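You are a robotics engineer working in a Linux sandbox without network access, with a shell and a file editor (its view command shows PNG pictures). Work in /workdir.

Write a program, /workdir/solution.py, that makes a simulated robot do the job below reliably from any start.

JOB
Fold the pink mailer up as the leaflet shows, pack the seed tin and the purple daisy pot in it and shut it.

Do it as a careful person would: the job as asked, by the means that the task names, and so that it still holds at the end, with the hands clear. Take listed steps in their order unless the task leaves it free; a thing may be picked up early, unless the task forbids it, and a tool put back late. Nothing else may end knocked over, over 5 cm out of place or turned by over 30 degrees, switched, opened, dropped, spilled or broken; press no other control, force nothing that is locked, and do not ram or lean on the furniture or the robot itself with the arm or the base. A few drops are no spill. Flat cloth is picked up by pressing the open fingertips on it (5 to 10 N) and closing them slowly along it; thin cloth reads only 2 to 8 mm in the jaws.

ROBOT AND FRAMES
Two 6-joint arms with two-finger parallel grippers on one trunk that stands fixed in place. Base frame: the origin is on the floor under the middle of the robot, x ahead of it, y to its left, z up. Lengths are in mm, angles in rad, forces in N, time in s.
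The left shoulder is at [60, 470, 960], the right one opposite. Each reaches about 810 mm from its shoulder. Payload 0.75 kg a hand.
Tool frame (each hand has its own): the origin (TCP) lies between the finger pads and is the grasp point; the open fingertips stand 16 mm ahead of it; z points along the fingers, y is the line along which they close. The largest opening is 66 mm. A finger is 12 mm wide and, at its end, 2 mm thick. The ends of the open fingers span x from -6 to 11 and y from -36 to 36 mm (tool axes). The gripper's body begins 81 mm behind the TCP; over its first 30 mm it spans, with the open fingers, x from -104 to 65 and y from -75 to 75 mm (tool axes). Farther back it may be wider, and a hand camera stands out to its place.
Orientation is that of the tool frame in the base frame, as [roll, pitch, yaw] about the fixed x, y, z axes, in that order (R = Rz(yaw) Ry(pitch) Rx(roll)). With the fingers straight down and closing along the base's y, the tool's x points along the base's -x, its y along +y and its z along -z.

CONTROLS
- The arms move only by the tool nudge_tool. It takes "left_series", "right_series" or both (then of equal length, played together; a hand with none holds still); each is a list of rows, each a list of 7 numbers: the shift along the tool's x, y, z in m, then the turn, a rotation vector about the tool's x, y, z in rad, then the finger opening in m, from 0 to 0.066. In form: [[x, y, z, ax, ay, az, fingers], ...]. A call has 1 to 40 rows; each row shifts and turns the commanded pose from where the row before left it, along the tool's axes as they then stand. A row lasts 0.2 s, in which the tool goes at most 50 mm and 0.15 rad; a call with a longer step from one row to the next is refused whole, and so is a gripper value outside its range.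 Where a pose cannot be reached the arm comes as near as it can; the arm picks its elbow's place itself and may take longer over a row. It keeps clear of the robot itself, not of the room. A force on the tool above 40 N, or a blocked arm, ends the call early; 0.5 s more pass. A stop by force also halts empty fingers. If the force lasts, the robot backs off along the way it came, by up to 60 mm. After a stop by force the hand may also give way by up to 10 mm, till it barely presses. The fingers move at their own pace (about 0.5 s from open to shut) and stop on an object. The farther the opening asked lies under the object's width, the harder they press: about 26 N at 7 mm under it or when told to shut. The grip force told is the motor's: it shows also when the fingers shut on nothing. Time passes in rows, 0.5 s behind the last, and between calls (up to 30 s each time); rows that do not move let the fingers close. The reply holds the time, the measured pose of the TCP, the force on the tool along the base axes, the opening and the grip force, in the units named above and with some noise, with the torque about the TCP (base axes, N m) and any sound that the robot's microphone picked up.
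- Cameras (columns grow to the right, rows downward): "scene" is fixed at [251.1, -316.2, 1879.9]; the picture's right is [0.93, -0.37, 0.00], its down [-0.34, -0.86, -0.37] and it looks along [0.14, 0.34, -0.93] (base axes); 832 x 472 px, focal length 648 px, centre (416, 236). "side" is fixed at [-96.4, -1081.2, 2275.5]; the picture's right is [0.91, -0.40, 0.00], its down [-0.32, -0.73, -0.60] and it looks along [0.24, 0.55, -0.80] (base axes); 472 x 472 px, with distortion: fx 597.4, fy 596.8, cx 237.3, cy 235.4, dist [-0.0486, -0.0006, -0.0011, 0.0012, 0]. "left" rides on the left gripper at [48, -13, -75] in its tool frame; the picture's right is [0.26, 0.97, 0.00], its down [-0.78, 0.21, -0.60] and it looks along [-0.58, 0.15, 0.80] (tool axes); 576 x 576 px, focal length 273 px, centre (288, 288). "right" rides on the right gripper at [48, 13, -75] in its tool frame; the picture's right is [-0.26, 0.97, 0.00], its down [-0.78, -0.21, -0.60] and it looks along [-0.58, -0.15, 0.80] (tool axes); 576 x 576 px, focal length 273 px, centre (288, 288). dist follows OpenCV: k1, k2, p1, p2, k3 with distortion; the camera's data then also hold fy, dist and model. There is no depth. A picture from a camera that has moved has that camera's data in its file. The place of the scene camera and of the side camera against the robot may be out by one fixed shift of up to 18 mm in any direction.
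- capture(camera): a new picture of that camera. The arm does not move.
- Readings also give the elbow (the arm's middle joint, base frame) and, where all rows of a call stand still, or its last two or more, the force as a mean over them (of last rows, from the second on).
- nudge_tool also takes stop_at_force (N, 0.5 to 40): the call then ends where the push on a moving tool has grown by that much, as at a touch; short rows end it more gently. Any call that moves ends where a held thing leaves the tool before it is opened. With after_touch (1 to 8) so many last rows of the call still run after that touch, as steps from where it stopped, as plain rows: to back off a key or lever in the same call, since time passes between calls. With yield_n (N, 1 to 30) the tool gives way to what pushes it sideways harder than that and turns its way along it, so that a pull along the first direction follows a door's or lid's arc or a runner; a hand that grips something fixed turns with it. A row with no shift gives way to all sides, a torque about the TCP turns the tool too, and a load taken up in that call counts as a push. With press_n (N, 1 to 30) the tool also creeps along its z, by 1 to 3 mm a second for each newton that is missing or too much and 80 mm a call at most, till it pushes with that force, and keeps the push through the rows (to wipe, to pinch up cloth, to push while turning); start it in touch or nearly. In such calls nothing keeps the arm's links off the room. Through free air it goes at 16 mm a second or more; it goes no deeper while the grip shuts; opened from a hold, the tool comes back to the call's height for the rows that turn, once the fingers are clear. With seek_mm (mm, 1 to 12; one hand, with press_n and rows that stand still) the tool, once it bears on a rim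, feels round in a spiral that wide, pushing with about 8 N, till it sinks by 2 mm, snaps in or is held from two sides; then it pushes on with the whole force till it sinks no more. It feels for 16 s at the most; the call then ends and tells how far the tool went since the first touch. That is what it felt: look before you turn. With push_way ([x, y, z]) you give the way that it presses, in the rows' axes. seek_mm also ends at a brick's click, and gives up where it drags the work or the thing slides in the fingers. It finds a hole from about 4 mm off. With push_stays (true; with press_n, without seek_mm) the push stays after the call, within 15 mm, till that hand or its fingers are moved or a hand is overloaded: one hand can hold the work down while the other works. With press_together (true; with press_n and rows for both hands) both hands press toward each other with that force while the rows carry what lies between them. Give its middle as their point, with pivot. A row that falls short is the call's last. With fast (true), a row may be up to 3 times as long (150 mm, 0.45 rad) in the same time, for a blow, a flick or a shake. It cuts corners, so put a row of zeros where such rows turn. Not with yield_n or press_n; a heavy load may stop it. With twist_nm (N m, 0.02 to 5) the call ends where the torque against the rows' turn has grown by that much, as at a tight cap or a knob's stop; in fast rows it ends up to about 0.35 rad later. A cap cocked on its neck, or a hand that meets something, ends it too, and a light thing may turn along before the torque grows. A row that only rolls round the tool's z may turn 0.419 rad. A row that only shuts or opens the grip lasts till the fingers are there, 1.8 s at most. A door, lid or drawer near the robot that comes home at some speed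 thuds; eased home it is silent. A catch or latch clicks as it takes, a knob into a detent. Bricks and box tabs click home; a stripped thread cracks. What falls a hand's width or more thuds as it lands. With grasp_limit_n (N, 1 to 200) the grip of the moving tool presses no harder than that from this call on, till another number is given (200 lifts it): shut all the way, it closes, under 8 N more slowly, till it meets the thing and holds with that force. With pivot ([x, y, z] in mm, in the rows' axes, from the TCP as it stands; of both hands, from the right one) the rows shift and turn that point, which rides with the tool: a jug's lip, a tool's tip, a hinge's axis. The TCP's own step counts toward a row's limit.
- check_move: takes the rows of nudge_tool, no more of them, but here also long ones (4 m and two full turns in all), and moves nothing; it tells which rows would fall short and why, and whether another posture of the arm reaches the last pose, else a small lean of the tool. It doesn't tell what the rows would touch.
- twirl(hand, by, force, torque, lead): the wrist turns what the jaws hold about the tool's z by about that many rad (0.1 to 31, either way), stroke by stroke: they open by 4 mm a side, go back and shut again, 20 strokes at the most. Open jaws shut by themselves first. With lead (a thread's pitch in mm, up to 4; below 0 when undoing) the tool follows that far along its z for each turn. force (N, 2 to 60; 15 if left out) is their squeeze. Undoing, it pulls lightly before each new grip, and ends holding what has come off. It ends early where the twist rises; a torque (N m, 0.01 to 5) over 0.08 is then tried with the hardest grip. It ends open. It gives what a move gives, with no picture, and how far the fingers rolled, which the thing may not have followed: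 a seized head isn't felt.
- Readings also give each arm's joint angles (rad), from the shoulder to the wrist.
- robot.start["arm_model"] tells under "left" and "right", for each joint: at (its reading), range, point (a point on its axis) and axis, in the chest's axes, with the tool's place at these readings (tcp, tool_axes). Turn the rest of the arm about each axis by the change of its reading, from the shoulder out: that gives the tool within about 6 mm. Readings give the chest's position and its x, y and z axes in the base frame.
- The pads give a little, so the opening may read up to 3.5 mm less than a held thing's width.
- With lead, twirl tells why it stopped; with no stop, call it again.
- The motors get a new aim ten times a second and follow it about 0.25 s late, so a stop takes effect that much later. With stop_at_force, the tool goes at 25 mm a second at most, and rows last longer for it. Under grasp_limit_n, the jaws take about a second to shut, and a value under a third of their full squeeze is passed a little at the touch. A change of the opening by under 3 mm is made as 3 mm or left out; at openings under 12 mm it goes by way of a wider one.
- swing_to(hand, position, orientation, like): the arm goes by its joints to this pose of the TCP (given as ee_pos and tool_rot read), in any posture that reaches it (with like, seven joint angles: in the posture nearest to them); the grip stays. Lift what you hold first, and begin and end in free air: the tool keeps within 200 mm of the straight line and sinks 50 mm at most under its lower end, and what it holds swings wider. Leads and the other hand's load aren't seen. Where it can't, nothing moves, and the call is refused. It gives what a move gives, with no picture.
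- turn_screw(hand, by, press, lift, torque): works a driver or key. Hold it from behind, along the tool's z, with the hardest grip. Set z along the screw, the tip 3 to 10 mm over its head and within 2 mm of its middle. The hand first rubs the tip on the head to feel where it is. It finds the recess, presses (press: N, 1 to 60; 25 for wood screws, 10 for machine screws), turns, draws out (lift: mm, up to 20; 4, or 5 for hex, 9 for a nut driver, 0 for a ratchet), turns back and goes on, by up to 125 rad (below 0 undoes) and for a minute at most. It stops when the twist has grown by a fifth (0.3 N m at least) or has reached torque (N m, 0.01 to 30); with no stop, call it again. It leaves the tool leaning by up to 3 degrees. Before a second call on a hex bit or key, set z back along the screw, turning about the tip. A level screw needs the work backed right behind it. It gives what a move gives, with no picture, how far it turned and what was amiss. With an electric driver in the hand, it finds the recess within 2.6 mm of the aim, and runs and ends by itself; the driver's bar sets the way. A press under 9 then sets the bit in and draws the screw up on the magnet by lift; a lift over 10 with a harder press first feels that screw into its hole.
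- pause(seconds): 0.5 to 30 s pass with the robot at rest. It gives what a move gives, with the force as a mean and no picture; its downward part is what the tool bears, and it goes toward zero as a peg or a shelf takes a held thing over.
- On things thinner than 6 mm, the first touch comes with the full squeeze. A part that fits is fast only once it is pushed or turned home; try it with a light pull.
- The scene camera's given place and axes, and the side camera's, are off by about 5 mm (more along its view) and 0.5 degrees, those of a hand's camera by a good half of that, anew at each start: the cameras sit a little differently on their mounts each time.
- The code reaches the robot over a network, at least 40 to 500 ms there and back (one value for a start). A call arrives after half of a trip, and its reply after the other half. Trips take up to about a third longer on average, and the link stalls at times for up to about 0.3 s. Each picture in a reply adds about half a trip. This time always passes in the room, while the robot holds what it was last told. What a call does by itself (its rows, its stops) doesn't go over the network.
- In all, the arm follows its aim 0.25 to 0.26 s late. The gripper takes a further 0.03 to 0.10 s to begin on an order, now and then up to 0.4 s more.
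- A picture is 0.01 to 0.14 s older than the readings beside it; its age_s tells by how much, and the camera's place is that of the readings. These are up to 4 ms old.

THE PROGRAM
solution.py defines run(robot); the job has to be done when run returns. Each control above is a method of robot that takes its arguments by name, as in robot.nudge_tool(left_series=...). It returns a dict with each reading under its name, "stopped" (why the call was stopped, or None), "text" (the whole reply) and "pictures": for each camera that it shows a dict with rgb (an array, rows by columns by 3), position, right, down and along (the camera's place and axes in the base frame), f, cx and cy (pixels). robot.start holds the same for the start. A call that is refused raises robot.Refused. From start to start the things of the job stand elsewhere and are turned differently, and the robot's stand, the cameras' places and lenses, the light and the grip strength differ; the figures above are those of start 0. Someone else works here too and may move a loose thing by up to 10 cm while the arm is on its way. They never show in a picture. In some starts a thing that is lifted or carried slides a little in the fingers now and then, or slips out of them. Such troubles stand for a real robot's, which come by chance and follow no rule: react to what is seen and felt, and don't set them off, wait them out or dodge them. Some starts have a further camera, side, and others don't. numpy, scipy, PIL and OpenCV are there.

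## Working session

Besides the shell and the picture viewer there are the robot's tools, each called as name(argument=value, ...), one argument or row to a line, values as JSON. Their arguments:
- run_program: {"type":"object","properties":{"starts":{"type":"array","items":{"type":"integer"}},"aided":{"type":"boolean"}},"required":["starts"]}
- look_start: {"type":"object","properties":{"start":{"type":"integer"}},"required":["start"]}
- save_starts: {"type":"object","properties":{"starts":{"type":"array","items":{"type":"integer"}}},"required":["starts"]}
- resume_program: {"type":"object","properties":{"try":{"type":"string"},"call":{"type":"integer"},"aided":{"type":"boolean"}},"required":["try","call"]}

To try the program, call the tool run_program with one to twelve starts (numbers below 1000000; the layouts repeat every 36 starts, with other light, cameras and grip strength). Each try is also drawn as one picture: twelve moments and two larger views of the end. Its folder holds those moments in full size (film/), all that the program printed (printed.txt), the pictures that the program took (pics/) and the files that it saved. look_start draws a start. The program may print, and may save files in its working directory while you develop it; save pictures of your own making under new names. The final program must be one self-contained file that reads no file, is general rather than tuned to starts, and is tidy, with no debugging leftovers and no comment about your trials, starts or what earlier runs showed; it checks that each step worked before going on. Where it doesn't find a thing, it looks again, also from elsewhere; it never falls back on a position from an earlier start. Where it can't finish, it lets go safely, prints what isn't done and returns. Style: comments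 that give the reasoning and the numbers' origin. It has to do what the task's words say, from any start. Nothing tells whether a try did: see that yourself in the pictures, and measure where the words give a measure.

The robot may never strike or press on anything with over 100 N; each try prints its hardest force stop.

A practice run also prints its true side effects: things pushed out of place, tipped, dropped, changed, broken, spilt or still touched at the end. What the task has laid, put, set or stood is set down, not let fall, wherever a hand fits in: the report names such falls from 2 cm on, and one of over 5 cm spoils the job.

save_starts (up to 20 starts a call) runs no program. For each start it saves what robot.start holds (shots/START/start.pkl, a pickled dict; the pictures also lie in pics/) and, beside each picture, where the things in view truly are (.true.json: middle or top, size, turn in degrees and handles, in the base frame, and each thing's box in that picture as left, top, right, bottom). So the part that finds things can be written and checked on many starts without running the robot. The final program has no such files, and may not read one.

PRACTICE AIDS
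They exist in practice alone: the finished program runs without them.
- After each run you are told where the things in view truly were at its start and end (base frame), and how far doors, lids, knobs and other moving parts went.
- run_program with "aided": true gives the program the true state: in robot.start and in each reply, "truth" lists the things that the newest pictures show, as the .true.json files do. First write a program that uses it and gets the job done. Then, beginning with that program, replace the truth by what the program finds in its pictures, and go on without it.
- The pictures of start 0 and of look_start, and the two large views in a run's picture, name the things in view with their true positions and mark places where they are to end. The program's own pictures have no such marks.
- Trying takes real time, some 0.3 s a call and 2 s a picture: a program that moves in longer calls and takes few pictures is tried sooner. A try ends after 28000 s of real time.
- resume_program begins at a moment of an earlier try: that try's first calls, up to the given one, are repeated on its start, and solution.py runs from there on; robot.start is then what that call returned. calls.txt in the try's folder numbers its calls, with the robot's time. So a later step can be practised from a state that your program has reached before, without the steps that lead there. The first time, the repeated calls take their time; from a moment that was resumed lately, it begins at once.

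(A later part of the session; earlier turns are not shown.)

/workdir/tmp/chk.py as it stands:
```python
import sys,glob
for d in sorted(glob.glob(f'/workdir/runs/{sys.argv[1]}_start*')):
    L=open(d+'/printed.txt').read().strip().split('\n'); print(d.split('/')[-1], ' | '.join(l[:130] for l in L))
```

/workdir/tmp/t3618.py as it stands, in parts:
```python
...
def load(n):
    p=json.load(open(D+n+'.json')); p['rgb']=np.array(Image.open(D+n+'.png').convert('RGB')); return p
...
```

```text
truly, at the start (base frame, mm): pink mailer middle [304.0, 130.0, 741.0], turned -89.0 degrees; seed tin middle [327.0, -201.0, 749.0], turned -103.0 degrees; pink mailer inside top [308.0, 130.0, 743.0], turned -89.0 degrees; purple daisy pot middle [461.0, -104.0, 758.0], turned 80.0 degrees; pink mailer left back ear middle [387.0, 235.0, 741.0], turned to 0.0 degrees (shut 90.0, open 0.0); pink mailer back wall middle [390.0, 132.0, 741.0], turned to -0.0 degrees (shut 90.0, open 0.0); pink mailer right inner wall middle [306.0, -57.0, 741.0], turned to 0.0 degrees (shut 90.0, open 0.0); pink mailer right wall top middle [306.0, -21.0, 741.0], turned to 0.0 degrees (shut 90.0, open 0.0); pink mailer left outer wall middle [302.0, 246.0, 741.0], turned to -0.0 degrees (shut 90.0, open 0.0); pink mailer left lid wing middle [474.0, 229.0, 741.0], turned to 0.0 degrees (shut 90.0, open 0.0); pink mailer lid middle [475.0, 133.0, 741.0], turned to -0.0 degrees (shut 90.0, open 0.0); pink mailer left wall top middle [301.0, 282.0, 741.0], turned to 0.0 degrees (shut 90.0, open 0.0); pink mailer right outer wall middle [305.0, 14.0, 741.0], turned to -0.0 degrees (shut 90.0, open 0.0); pink mailer right back ear middle [390.0, 28.0, 741.0], turned to 0.0 degrees (shut 90.0, open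 0.0); pink mailer left inner wall middle [301.0, 317.0, 741.0], turned to 0.0 degrees (shut 90.0, open 0.0); pink mailer left front ear middle [217.0, 233.0, 741.0], turned to -0.0 degrees (shut 90.0, open 0.0)
truly, at the end (base frame, mm): pink mailer middle [394.0, 12.0, 741.0], turned -93.0 degrees; seed tin middle [389.0, -3.0, 752.0], turned -115.0 degrees; pink mailer inside top [398.0, 12.0, 743.0], turned -93.0 degrees; purple daisy pot middle [416.0, 41.0, 761.0], turned 88.0 degrees; pink mailer right wall top middle [390.0, -68.0, 806.0], turned to 93.4 degrees (shut 90.0, open 0.0); pink mailer left wall top middle [398.0, 92.0, 806.0], turned to 93.0 degrees (shut 90.0, open 0.0); pink mailer right outer wall middle [390.0, -71.0, 774.0], turned to 89.6 degrees (shut 90.0, open 0.0); pink mailer right back ear middle [420.0, -69.0, 772.0], turned to 89.5 degrees (shut 90.0, open 0.0); pink mailer right lid wing middle [392.0, -59.0, 780.0], turned to 92.2 degrees (shut 90.0, open 0.0); pink mailer right inner wall middle [391.0, -64.0, 774.0], turned to 86.0 degrees (shut 90.0, open 0.0); pink mailer left outer wall middle [399.0, 96.0, 774.0], turned to 89.6 degrees (shut 90.0, open 0.0); pink mailer right front ear middle [360.0, -66.0, 773.0], turned to 89.7 degrees (shut 90.0, open 0.0); pink mailer left lid wing middle [399.0, 83.0, 780.0], turned to 92.2 degrees (shut 90.0, open 0.0); pink mailer left inner wall middle [398.0, 89.0, 774.0], turned to 86.4 degrees (shut 90.0, open 0.0); pink mailer left back ear middle [428.0, 91.0, 772.0], turned to 90.0 degrees (shut 90.0, open 0.0); pink mailer left front ear middle [368.0, 94.0, 773.0], turned to 89.9 degrees (shut 90.0, open 0.0)
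truly, parts that move: pink mailer left back ear turns from 90 (shut) to 0 (open) degrees: 0 at the start, -17.7 to 172 on the way, 90 at the end; pink mailer back wall turns from 90 (shut) to 0 (open) degrees: -0 at the start, -0 to 149.8 on the way, 90.2 at the end; pink mailer right inner wall turns from 90 (shut) to 0 (open) degrees: 0 at the start, 0 to 108.1 on the way, 86 at the end; pink mailer right wall top turns from 90 (shut) to 0 (open) degrees: 0 at the start, 0 to 99.1 on the way, 93.4 at the end; pink mailer left outer wall turns from 90 (shut) to 0 (open) degrees: -0 at the start, -0 to 90.7 on the way, 89.6 at the end; pink mailer left lid wing turns from 90 (shut) to 0 (open) degrees: 0 at the start, -3.2 to 172 on the way, 92.2 at the end; pink mailer lid turns from 90 (shut) to 0 (open) degrees: -0 at the start, -9 to 91.4 on the way, 91.4 at the end; pink mailer left wall top turns from 90 (shut) to 0 (open) degrees: 0 at the start, 0 to 94.1 on the way, 93 at the end
The mailer is folded, packed and shut.

start 3670: the program ran to its end; ended at 1296 s after 614 calls; force stops 0; side effects: none; picture: runs/092_start3670/film.png
truly, at the start (base frame, mm): pink mailer middle [284.0, 84.0, 741.0], turned -121.0 degrees; seed tin middle [307.0, -157.0, 749.0], turned -178.0 degrees; pink mailer inside top [287.0, 82.0, 743.0], turned -121.0 degrees; purple daisy pot middle [553.0, -164.0, 758.0], turned -52.0 degrees; pink mailer right lid wing middle [382.0, -86.0, 741.0], turned to 0.0 degrees (shut 90.0, open 0.0); pink mailer right back ear middle [303.0, -49.0, 741.0], turned to 0.0 degrees (shut 90.0, open 0.0); pink mailer right wall top middle [206.0, -46.0, 741.0], turned to 0.0 degrees (shut 90.0, open 0.0); pink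 mailer right inner wall middle [188.0, -77.0, 741.0], turned to 0.0 degrees (shut 90.0, open 0.0); pink mailer right outer wall middle [224.0, -15.0, 741.0], turned to -0.0 degrees (shut 90.0, open 0.0); pink mailer lid middle [431.0, -4.0, 741.0], turned to -0.0 degrees (shut 90.0, open 0.0); pink mailer back wall middle [358.0, 40.0, 741.0], turned to -0.0 degrees (shut 90.0, open 0.0); pink mailer tuck flap middle [500.0, -45.0, 741.0], turned to -0.0 degrees (shut 90.0, open 0.0); pink mailer left outer wall middle [343.0, 184.0, 741.0], turned to -0.0 degrees (shut 90.0, open 0.0); pink mailer left wall top middle [361.0, 215.0, 741.0], turned to 0.0 degrees (shut 90.0, open 0.0); pink mailer left front ear middle [264.0, 217.0, 741.0], turned to -0.0 degrees (shut 90.0, open 0.0); pink mailer left back ear middle [410.0, 130.0, 741.0], turned to 0.0 degrees (shut 90.0, open 0.0)
truly, at the end (base frame, mm): pink mailer middle [386.0, 11.0, 741.0], turned -92.0 degrees; seed tin middle [382.0, -5.0, 752.0], turned 170.0 degrees; pink mailer inside top [390.0, 11.0, 743.0], turned -92.0 degrees; purple daisy pot middle [409.0, 40.0, 761.0], turned -43.0 degrees; pink mailer left wall top middle [389.0, 91.0, 806.0], turned to 93.3 degrees (shut 90.0, open 0.0); pink mailer right wall top middle [383.0, -69.0, 806.0], turned to 93.7 degrees (shut 90.0, open 0.0); pink mailer left outer wall middle [390.0, 94.0, 774.0], turned to 89.6 degrees (shut 90.0, open 0.0); pink mailer right outer wall middle [383.0, -73.0, 774.0], turned to 89.6 degrees (shut 90.0, open 0.0); pink mailer left lid wing middle [390.0, 81.0, 780.0], turned to 93.1 degrees (shut 90.0, open 0.0); pink mailer left back ear middle [419.0, 89.0, 772.0], turned to 89.8 degrees (shut 90.0, open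 0.0); pink mailer left inner wall middle [389.0, 87.0, 774.0], turned to 86.1 degrees (shut 90.0, open 0.0); pink mailer right back ear middle [412.0, -71.0, 772.0], turned to 89.5 degrees (shut 90.0, open 0.0); pink mailer right lid wing middle [385.0, -60.0, 780.0], turned to 93.9 degrees (shut 90.0, open 0.0); pink mailer right inner wall middle [383.0, -66.0, 774.0], turned to 85.7 degrees (shut 90.0, open 0.0); pink mailer left front ear middle [359.0, 92.0, 773.0], turned to 89.6 degrees (shut 90.0, open 0.0); pink mailer right front ear middle [352.0, -68.0, 773.0], turned to 89.5 degrees (shut 90.0, open 0.0)
truly, parts that move: pink mailer right lid wing turns from 90 (shut) to 0 (open) degrees: 0 at the start, 0 to 172 on the way, 93.9 at the end; pink mailer right back ear turns from 90 (shut) to 0 (open) degrees: 0 at the start, -33.5 to 172 on the way, 89.5 at the end; pink mailer right wall top turns from 90 (shut) to 0 (open) degrees: 0 at the start, 0 to 99.1 on the way, 93.7 at the end; pink mailer right inner wall turns from 90 (shut) to 0 (open) degrees: 0 at the start, 0 to 110.4 on the way, 85.7 at the end; pink mailer right outer wall turns from 90 (shut) to 0 (open) degrees: -0 at the start, -0.1 to 90.5 on the way, 89.6 at the end; pink mailer lid turns from 90 (shut) to 0 (open) degrees: -0 at the start, -8.6 to 91.4 on the way, 91.3 at the end; pink mailer back wall turns from 90 (shut) to 0 (open) degrees: -0 at the start, -0 to 150.7 on the way, 90.4 at the end; pink mailer tuck flap turns from 90 (shut) to 0 (open) degrees: -0 at the start, -0 to 112.8 on the way, 88.3 at the end
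The mailer is folded, packed and shut.
```

```bash
cd /workdir; cmp solution.py tmp/final_e.py && echo same; python3 tmp/chk.py 092; ls runs/092_start3659 runs/092_start3659/film; ls runs/092_start3659/pics | tail -50 | tr '\n' ' '
```

```text
same
092_start3637 The mailer is folded, packed and shut.
092_start3640 The mailer is folded, packed and shut.
092_start3644 The mailer is folded, packed and shut.
092_start3650 The mailer is folded, packed and shut.
092_start3652 The mailer is folded, packed and shut.
092_start3654 The mailer is folded, packed and shut.
092_start3659 The mailer is folded, packed and shut.
092_start3662 The mailer is folded, packed and shut.
092_start3666 The mailer is folded, packed and shut.
092_start3670 The mailer is folded, packed and shut.
runs/092_start3659:
calls.txt
film
film.png
pics
printed.txt
solution.py

runs/092_start3659/film:
00_0s.png
01_103s.png
02_289s.png
03_459s.png
04_640s.png
05_775s.png
06_865s.png
07_928s.png
08_1041s.png
09_1110s.png
10_1191s.png
11_1231s.png
592_right.json 592_right.png 600_scene.json 600_scene.png 601_right.json 601_right.png 605_scene.json 605_scene.png 606_left.json 606_left.png 607_right.json 607_right.png 614_scene.json 614_scene.png 615_left.json 615_left.png 626_scene.json 626_scene.png 627_left.json 627_left.png 631_scene.json 631_scene.png 632_left.json 632_left.png 633_right.json 633_right.png 641_scene.json 641_scene.png 642_right.json 642_right.png 651_scene.json 651_scene.png 652_right.json 652_right.png 655_scene.json 655_scene.png 656_left.json 656_left.png 657_right.json 657_right.png 662_scene.json 662_scene.png 663_right.json 663_right.png 676_scene.json 676_scene.png 677_left.json 677_left.png 678_right.json 678_right.png 
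```

View /workdir/runs/092_start3659/film.png

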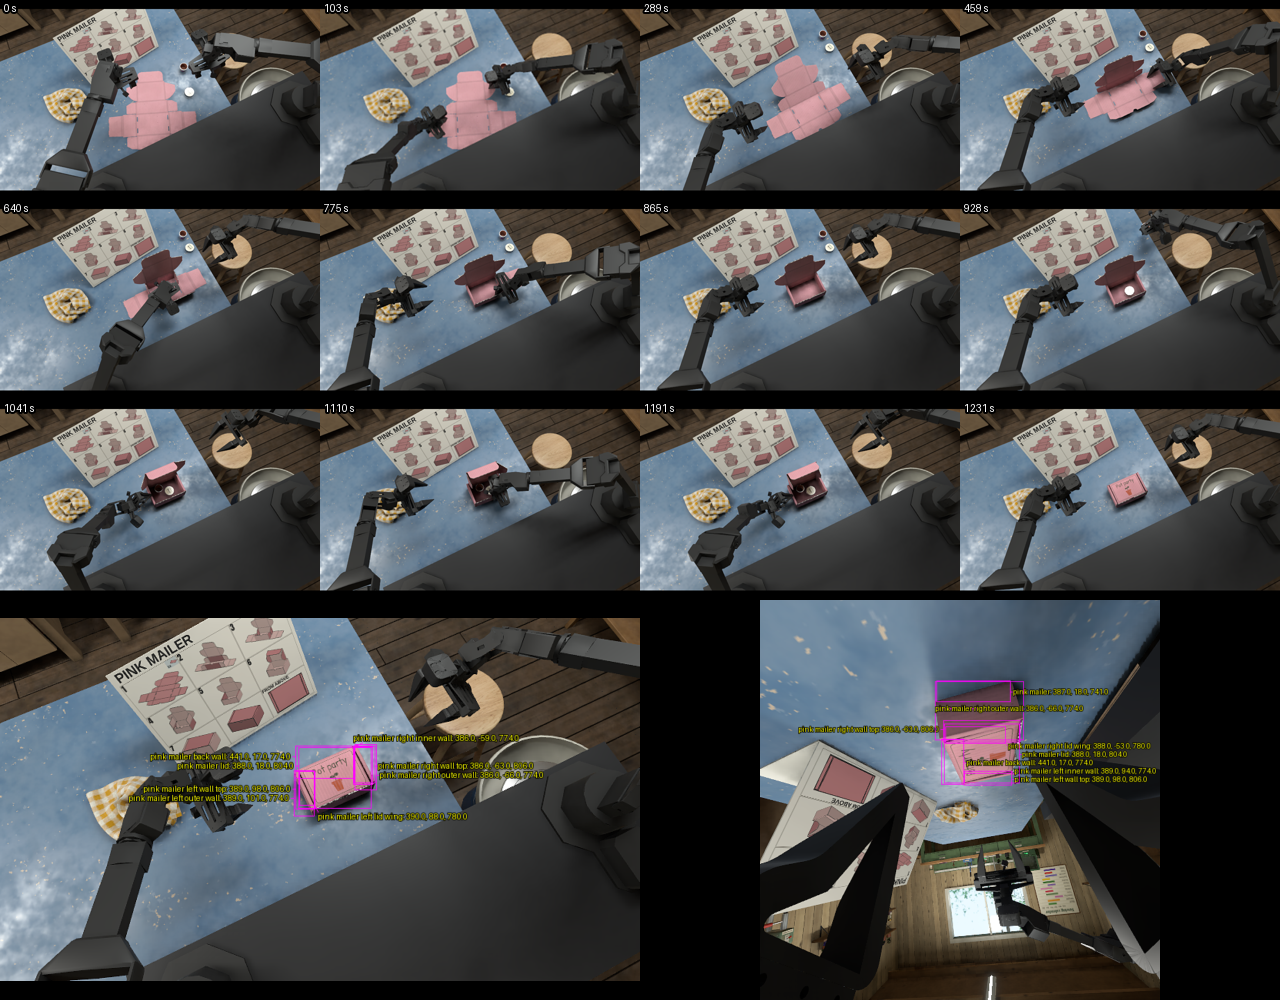

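```bash
cd /workdir; python3 - <<'EOF'
import glob,json,cv2,numpy as np
T=[]
for d in sorted(glob.glob('runs/092_start*')):
    col=[]
    for cam,half in (('scene',95),('left',130),('right',130)):
        f=sorted(glob.glob(f'{d}/pics/*_{cam}.png'))[-1]; j=json.load(open(f[:-3]+'json')); j=j.get('camera',j) if isinstance(j.get('camera'),dict) else j
        v=np.array([390,18,780])-j['position']; z=v@j['along']; cx=int(j['cx']+j['f']*(v@j['right'])/z); cy=int(j['cy']+j['f']*(v@j['down'])/z)
        im=cv2.copyMakeBorder(cv2.imread(f),half,half,half,half,0)[cy:cy+2*half,cx:cx+2*half]; im=cv2.resize(im,(250,250),interpolation=cv2.INTER_CUBIC)
        cv2.putText(im,d[-4:]+' '+cam,(4,16),0,.55,(0,255,255),2); col.append(im)
    T.append(np.hstack(col))
cv2.imwrite('tmp/a1.png',np.vstack([np.hstack(T[i:i+2]) for i in range(0,10,2)]))
EOF
sed -n 1,40p solution.py; awk 'length>128' solution.py | wc -l; grep -n -i 'start [0-9]\|layout\|trial\|earlier run\|debug\|truth\|aided\|TODO' solution.py; grep -n 'print(' solution.py
```

```text
"""Folds the pink mailer as its leaflet shows, packs the seed tin and the daisy pot in it and shuts it.

The mailer is modelled as its die line: rigid panels joined by creases. Fitting that model to the
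pictures first calibrates the arms and the cameras, and after each step tells the mailer's place and
the angle of every crease. One hand holds the mailer while the other folds, and a step is repeated
till its result is seen or felt. Card springs back, so every crease is bent well past a right angle.

Lengths are in mm, forces in N, the joints' angles in rad and all other angles in degrees.
"""
import re
from contextlib import suppress
from itertools import product

import cv2
import numpy as np
from scipy.optimize import least_squares
from scipy.spatial.distance import cdist
from scipy.spatial.transform import Rotation

LEFT, RIGHT = 'left', 'right'
SIDE = {LEFT: 1, RIGHT: -1}
OTHER = {LEFT: RIGHT, RIGHT: LEFT}
TABLE = 740.0
UP = np.array([0, 0, 1.0])


def vec(*v):
    return np.array(v, float)


def unit(v):
    return np.asarray(v, float) / np.linalg.norm(v)


def turn(v):
    """Rotation matrix of a rotation vector."""
    return cv2.Rodrigues(np.asarray(v, float))[0]


def turn_of(R):
0
563:        todo = [{h: self.arm[h].command_for(*s) for h, s in zip(tracks, stations)} for stations in zip(*tracks.values())]
564:        todo += todo[-1:] * rest
566:        while todo:
567:            series, done = self.rows_for(todo)
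570:                todo = todo[done[-1] + 1:]
575:                todo = [{**held, **stage} for stage in todo[done[int(row[1]) - 1 if row else -1]:]]
577:                    arm.commanded, arm.sure = todo[0][h][:2], False
1423:                print(f'trying again to {what}: {trouble}')
2163:        print(f'Not done: could not {what}, nor do what comes after it.')
2167:            print(f'The hands may not be clear: {trouble}')
2169:        print('The mailer is folded, packed and shut.')
```

View /workdir/tmp/a1.png

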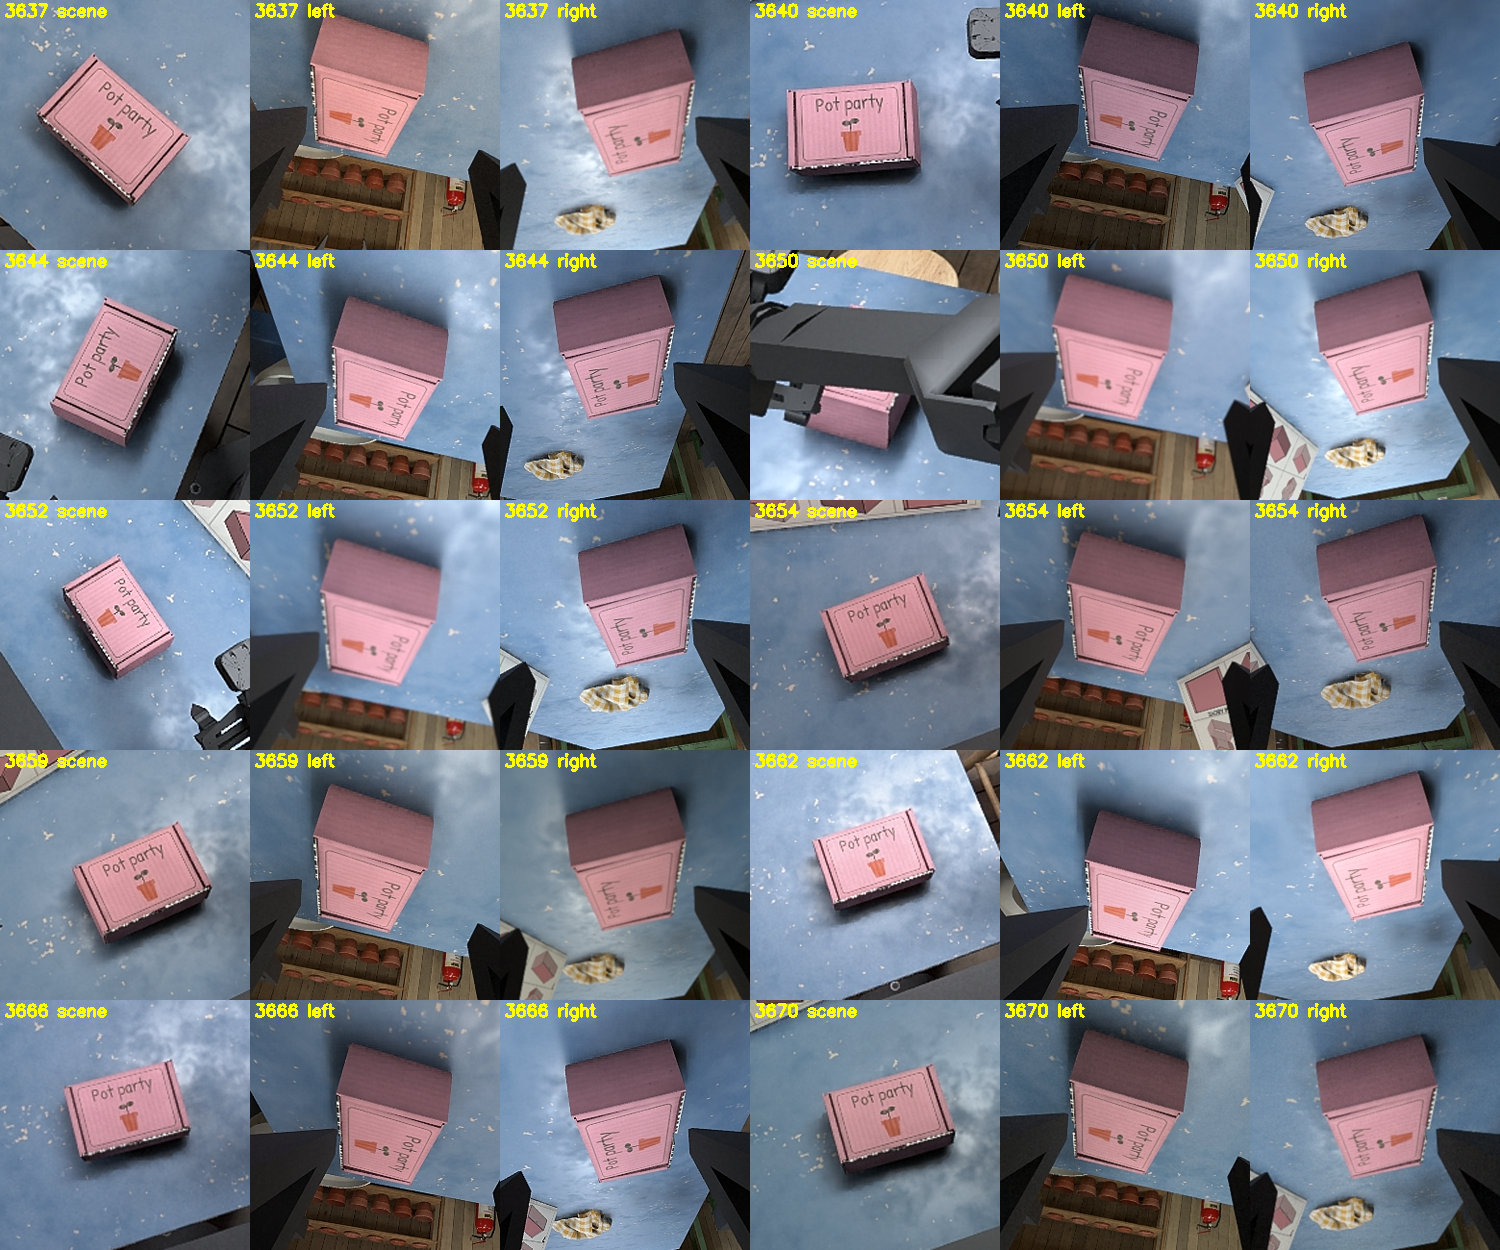

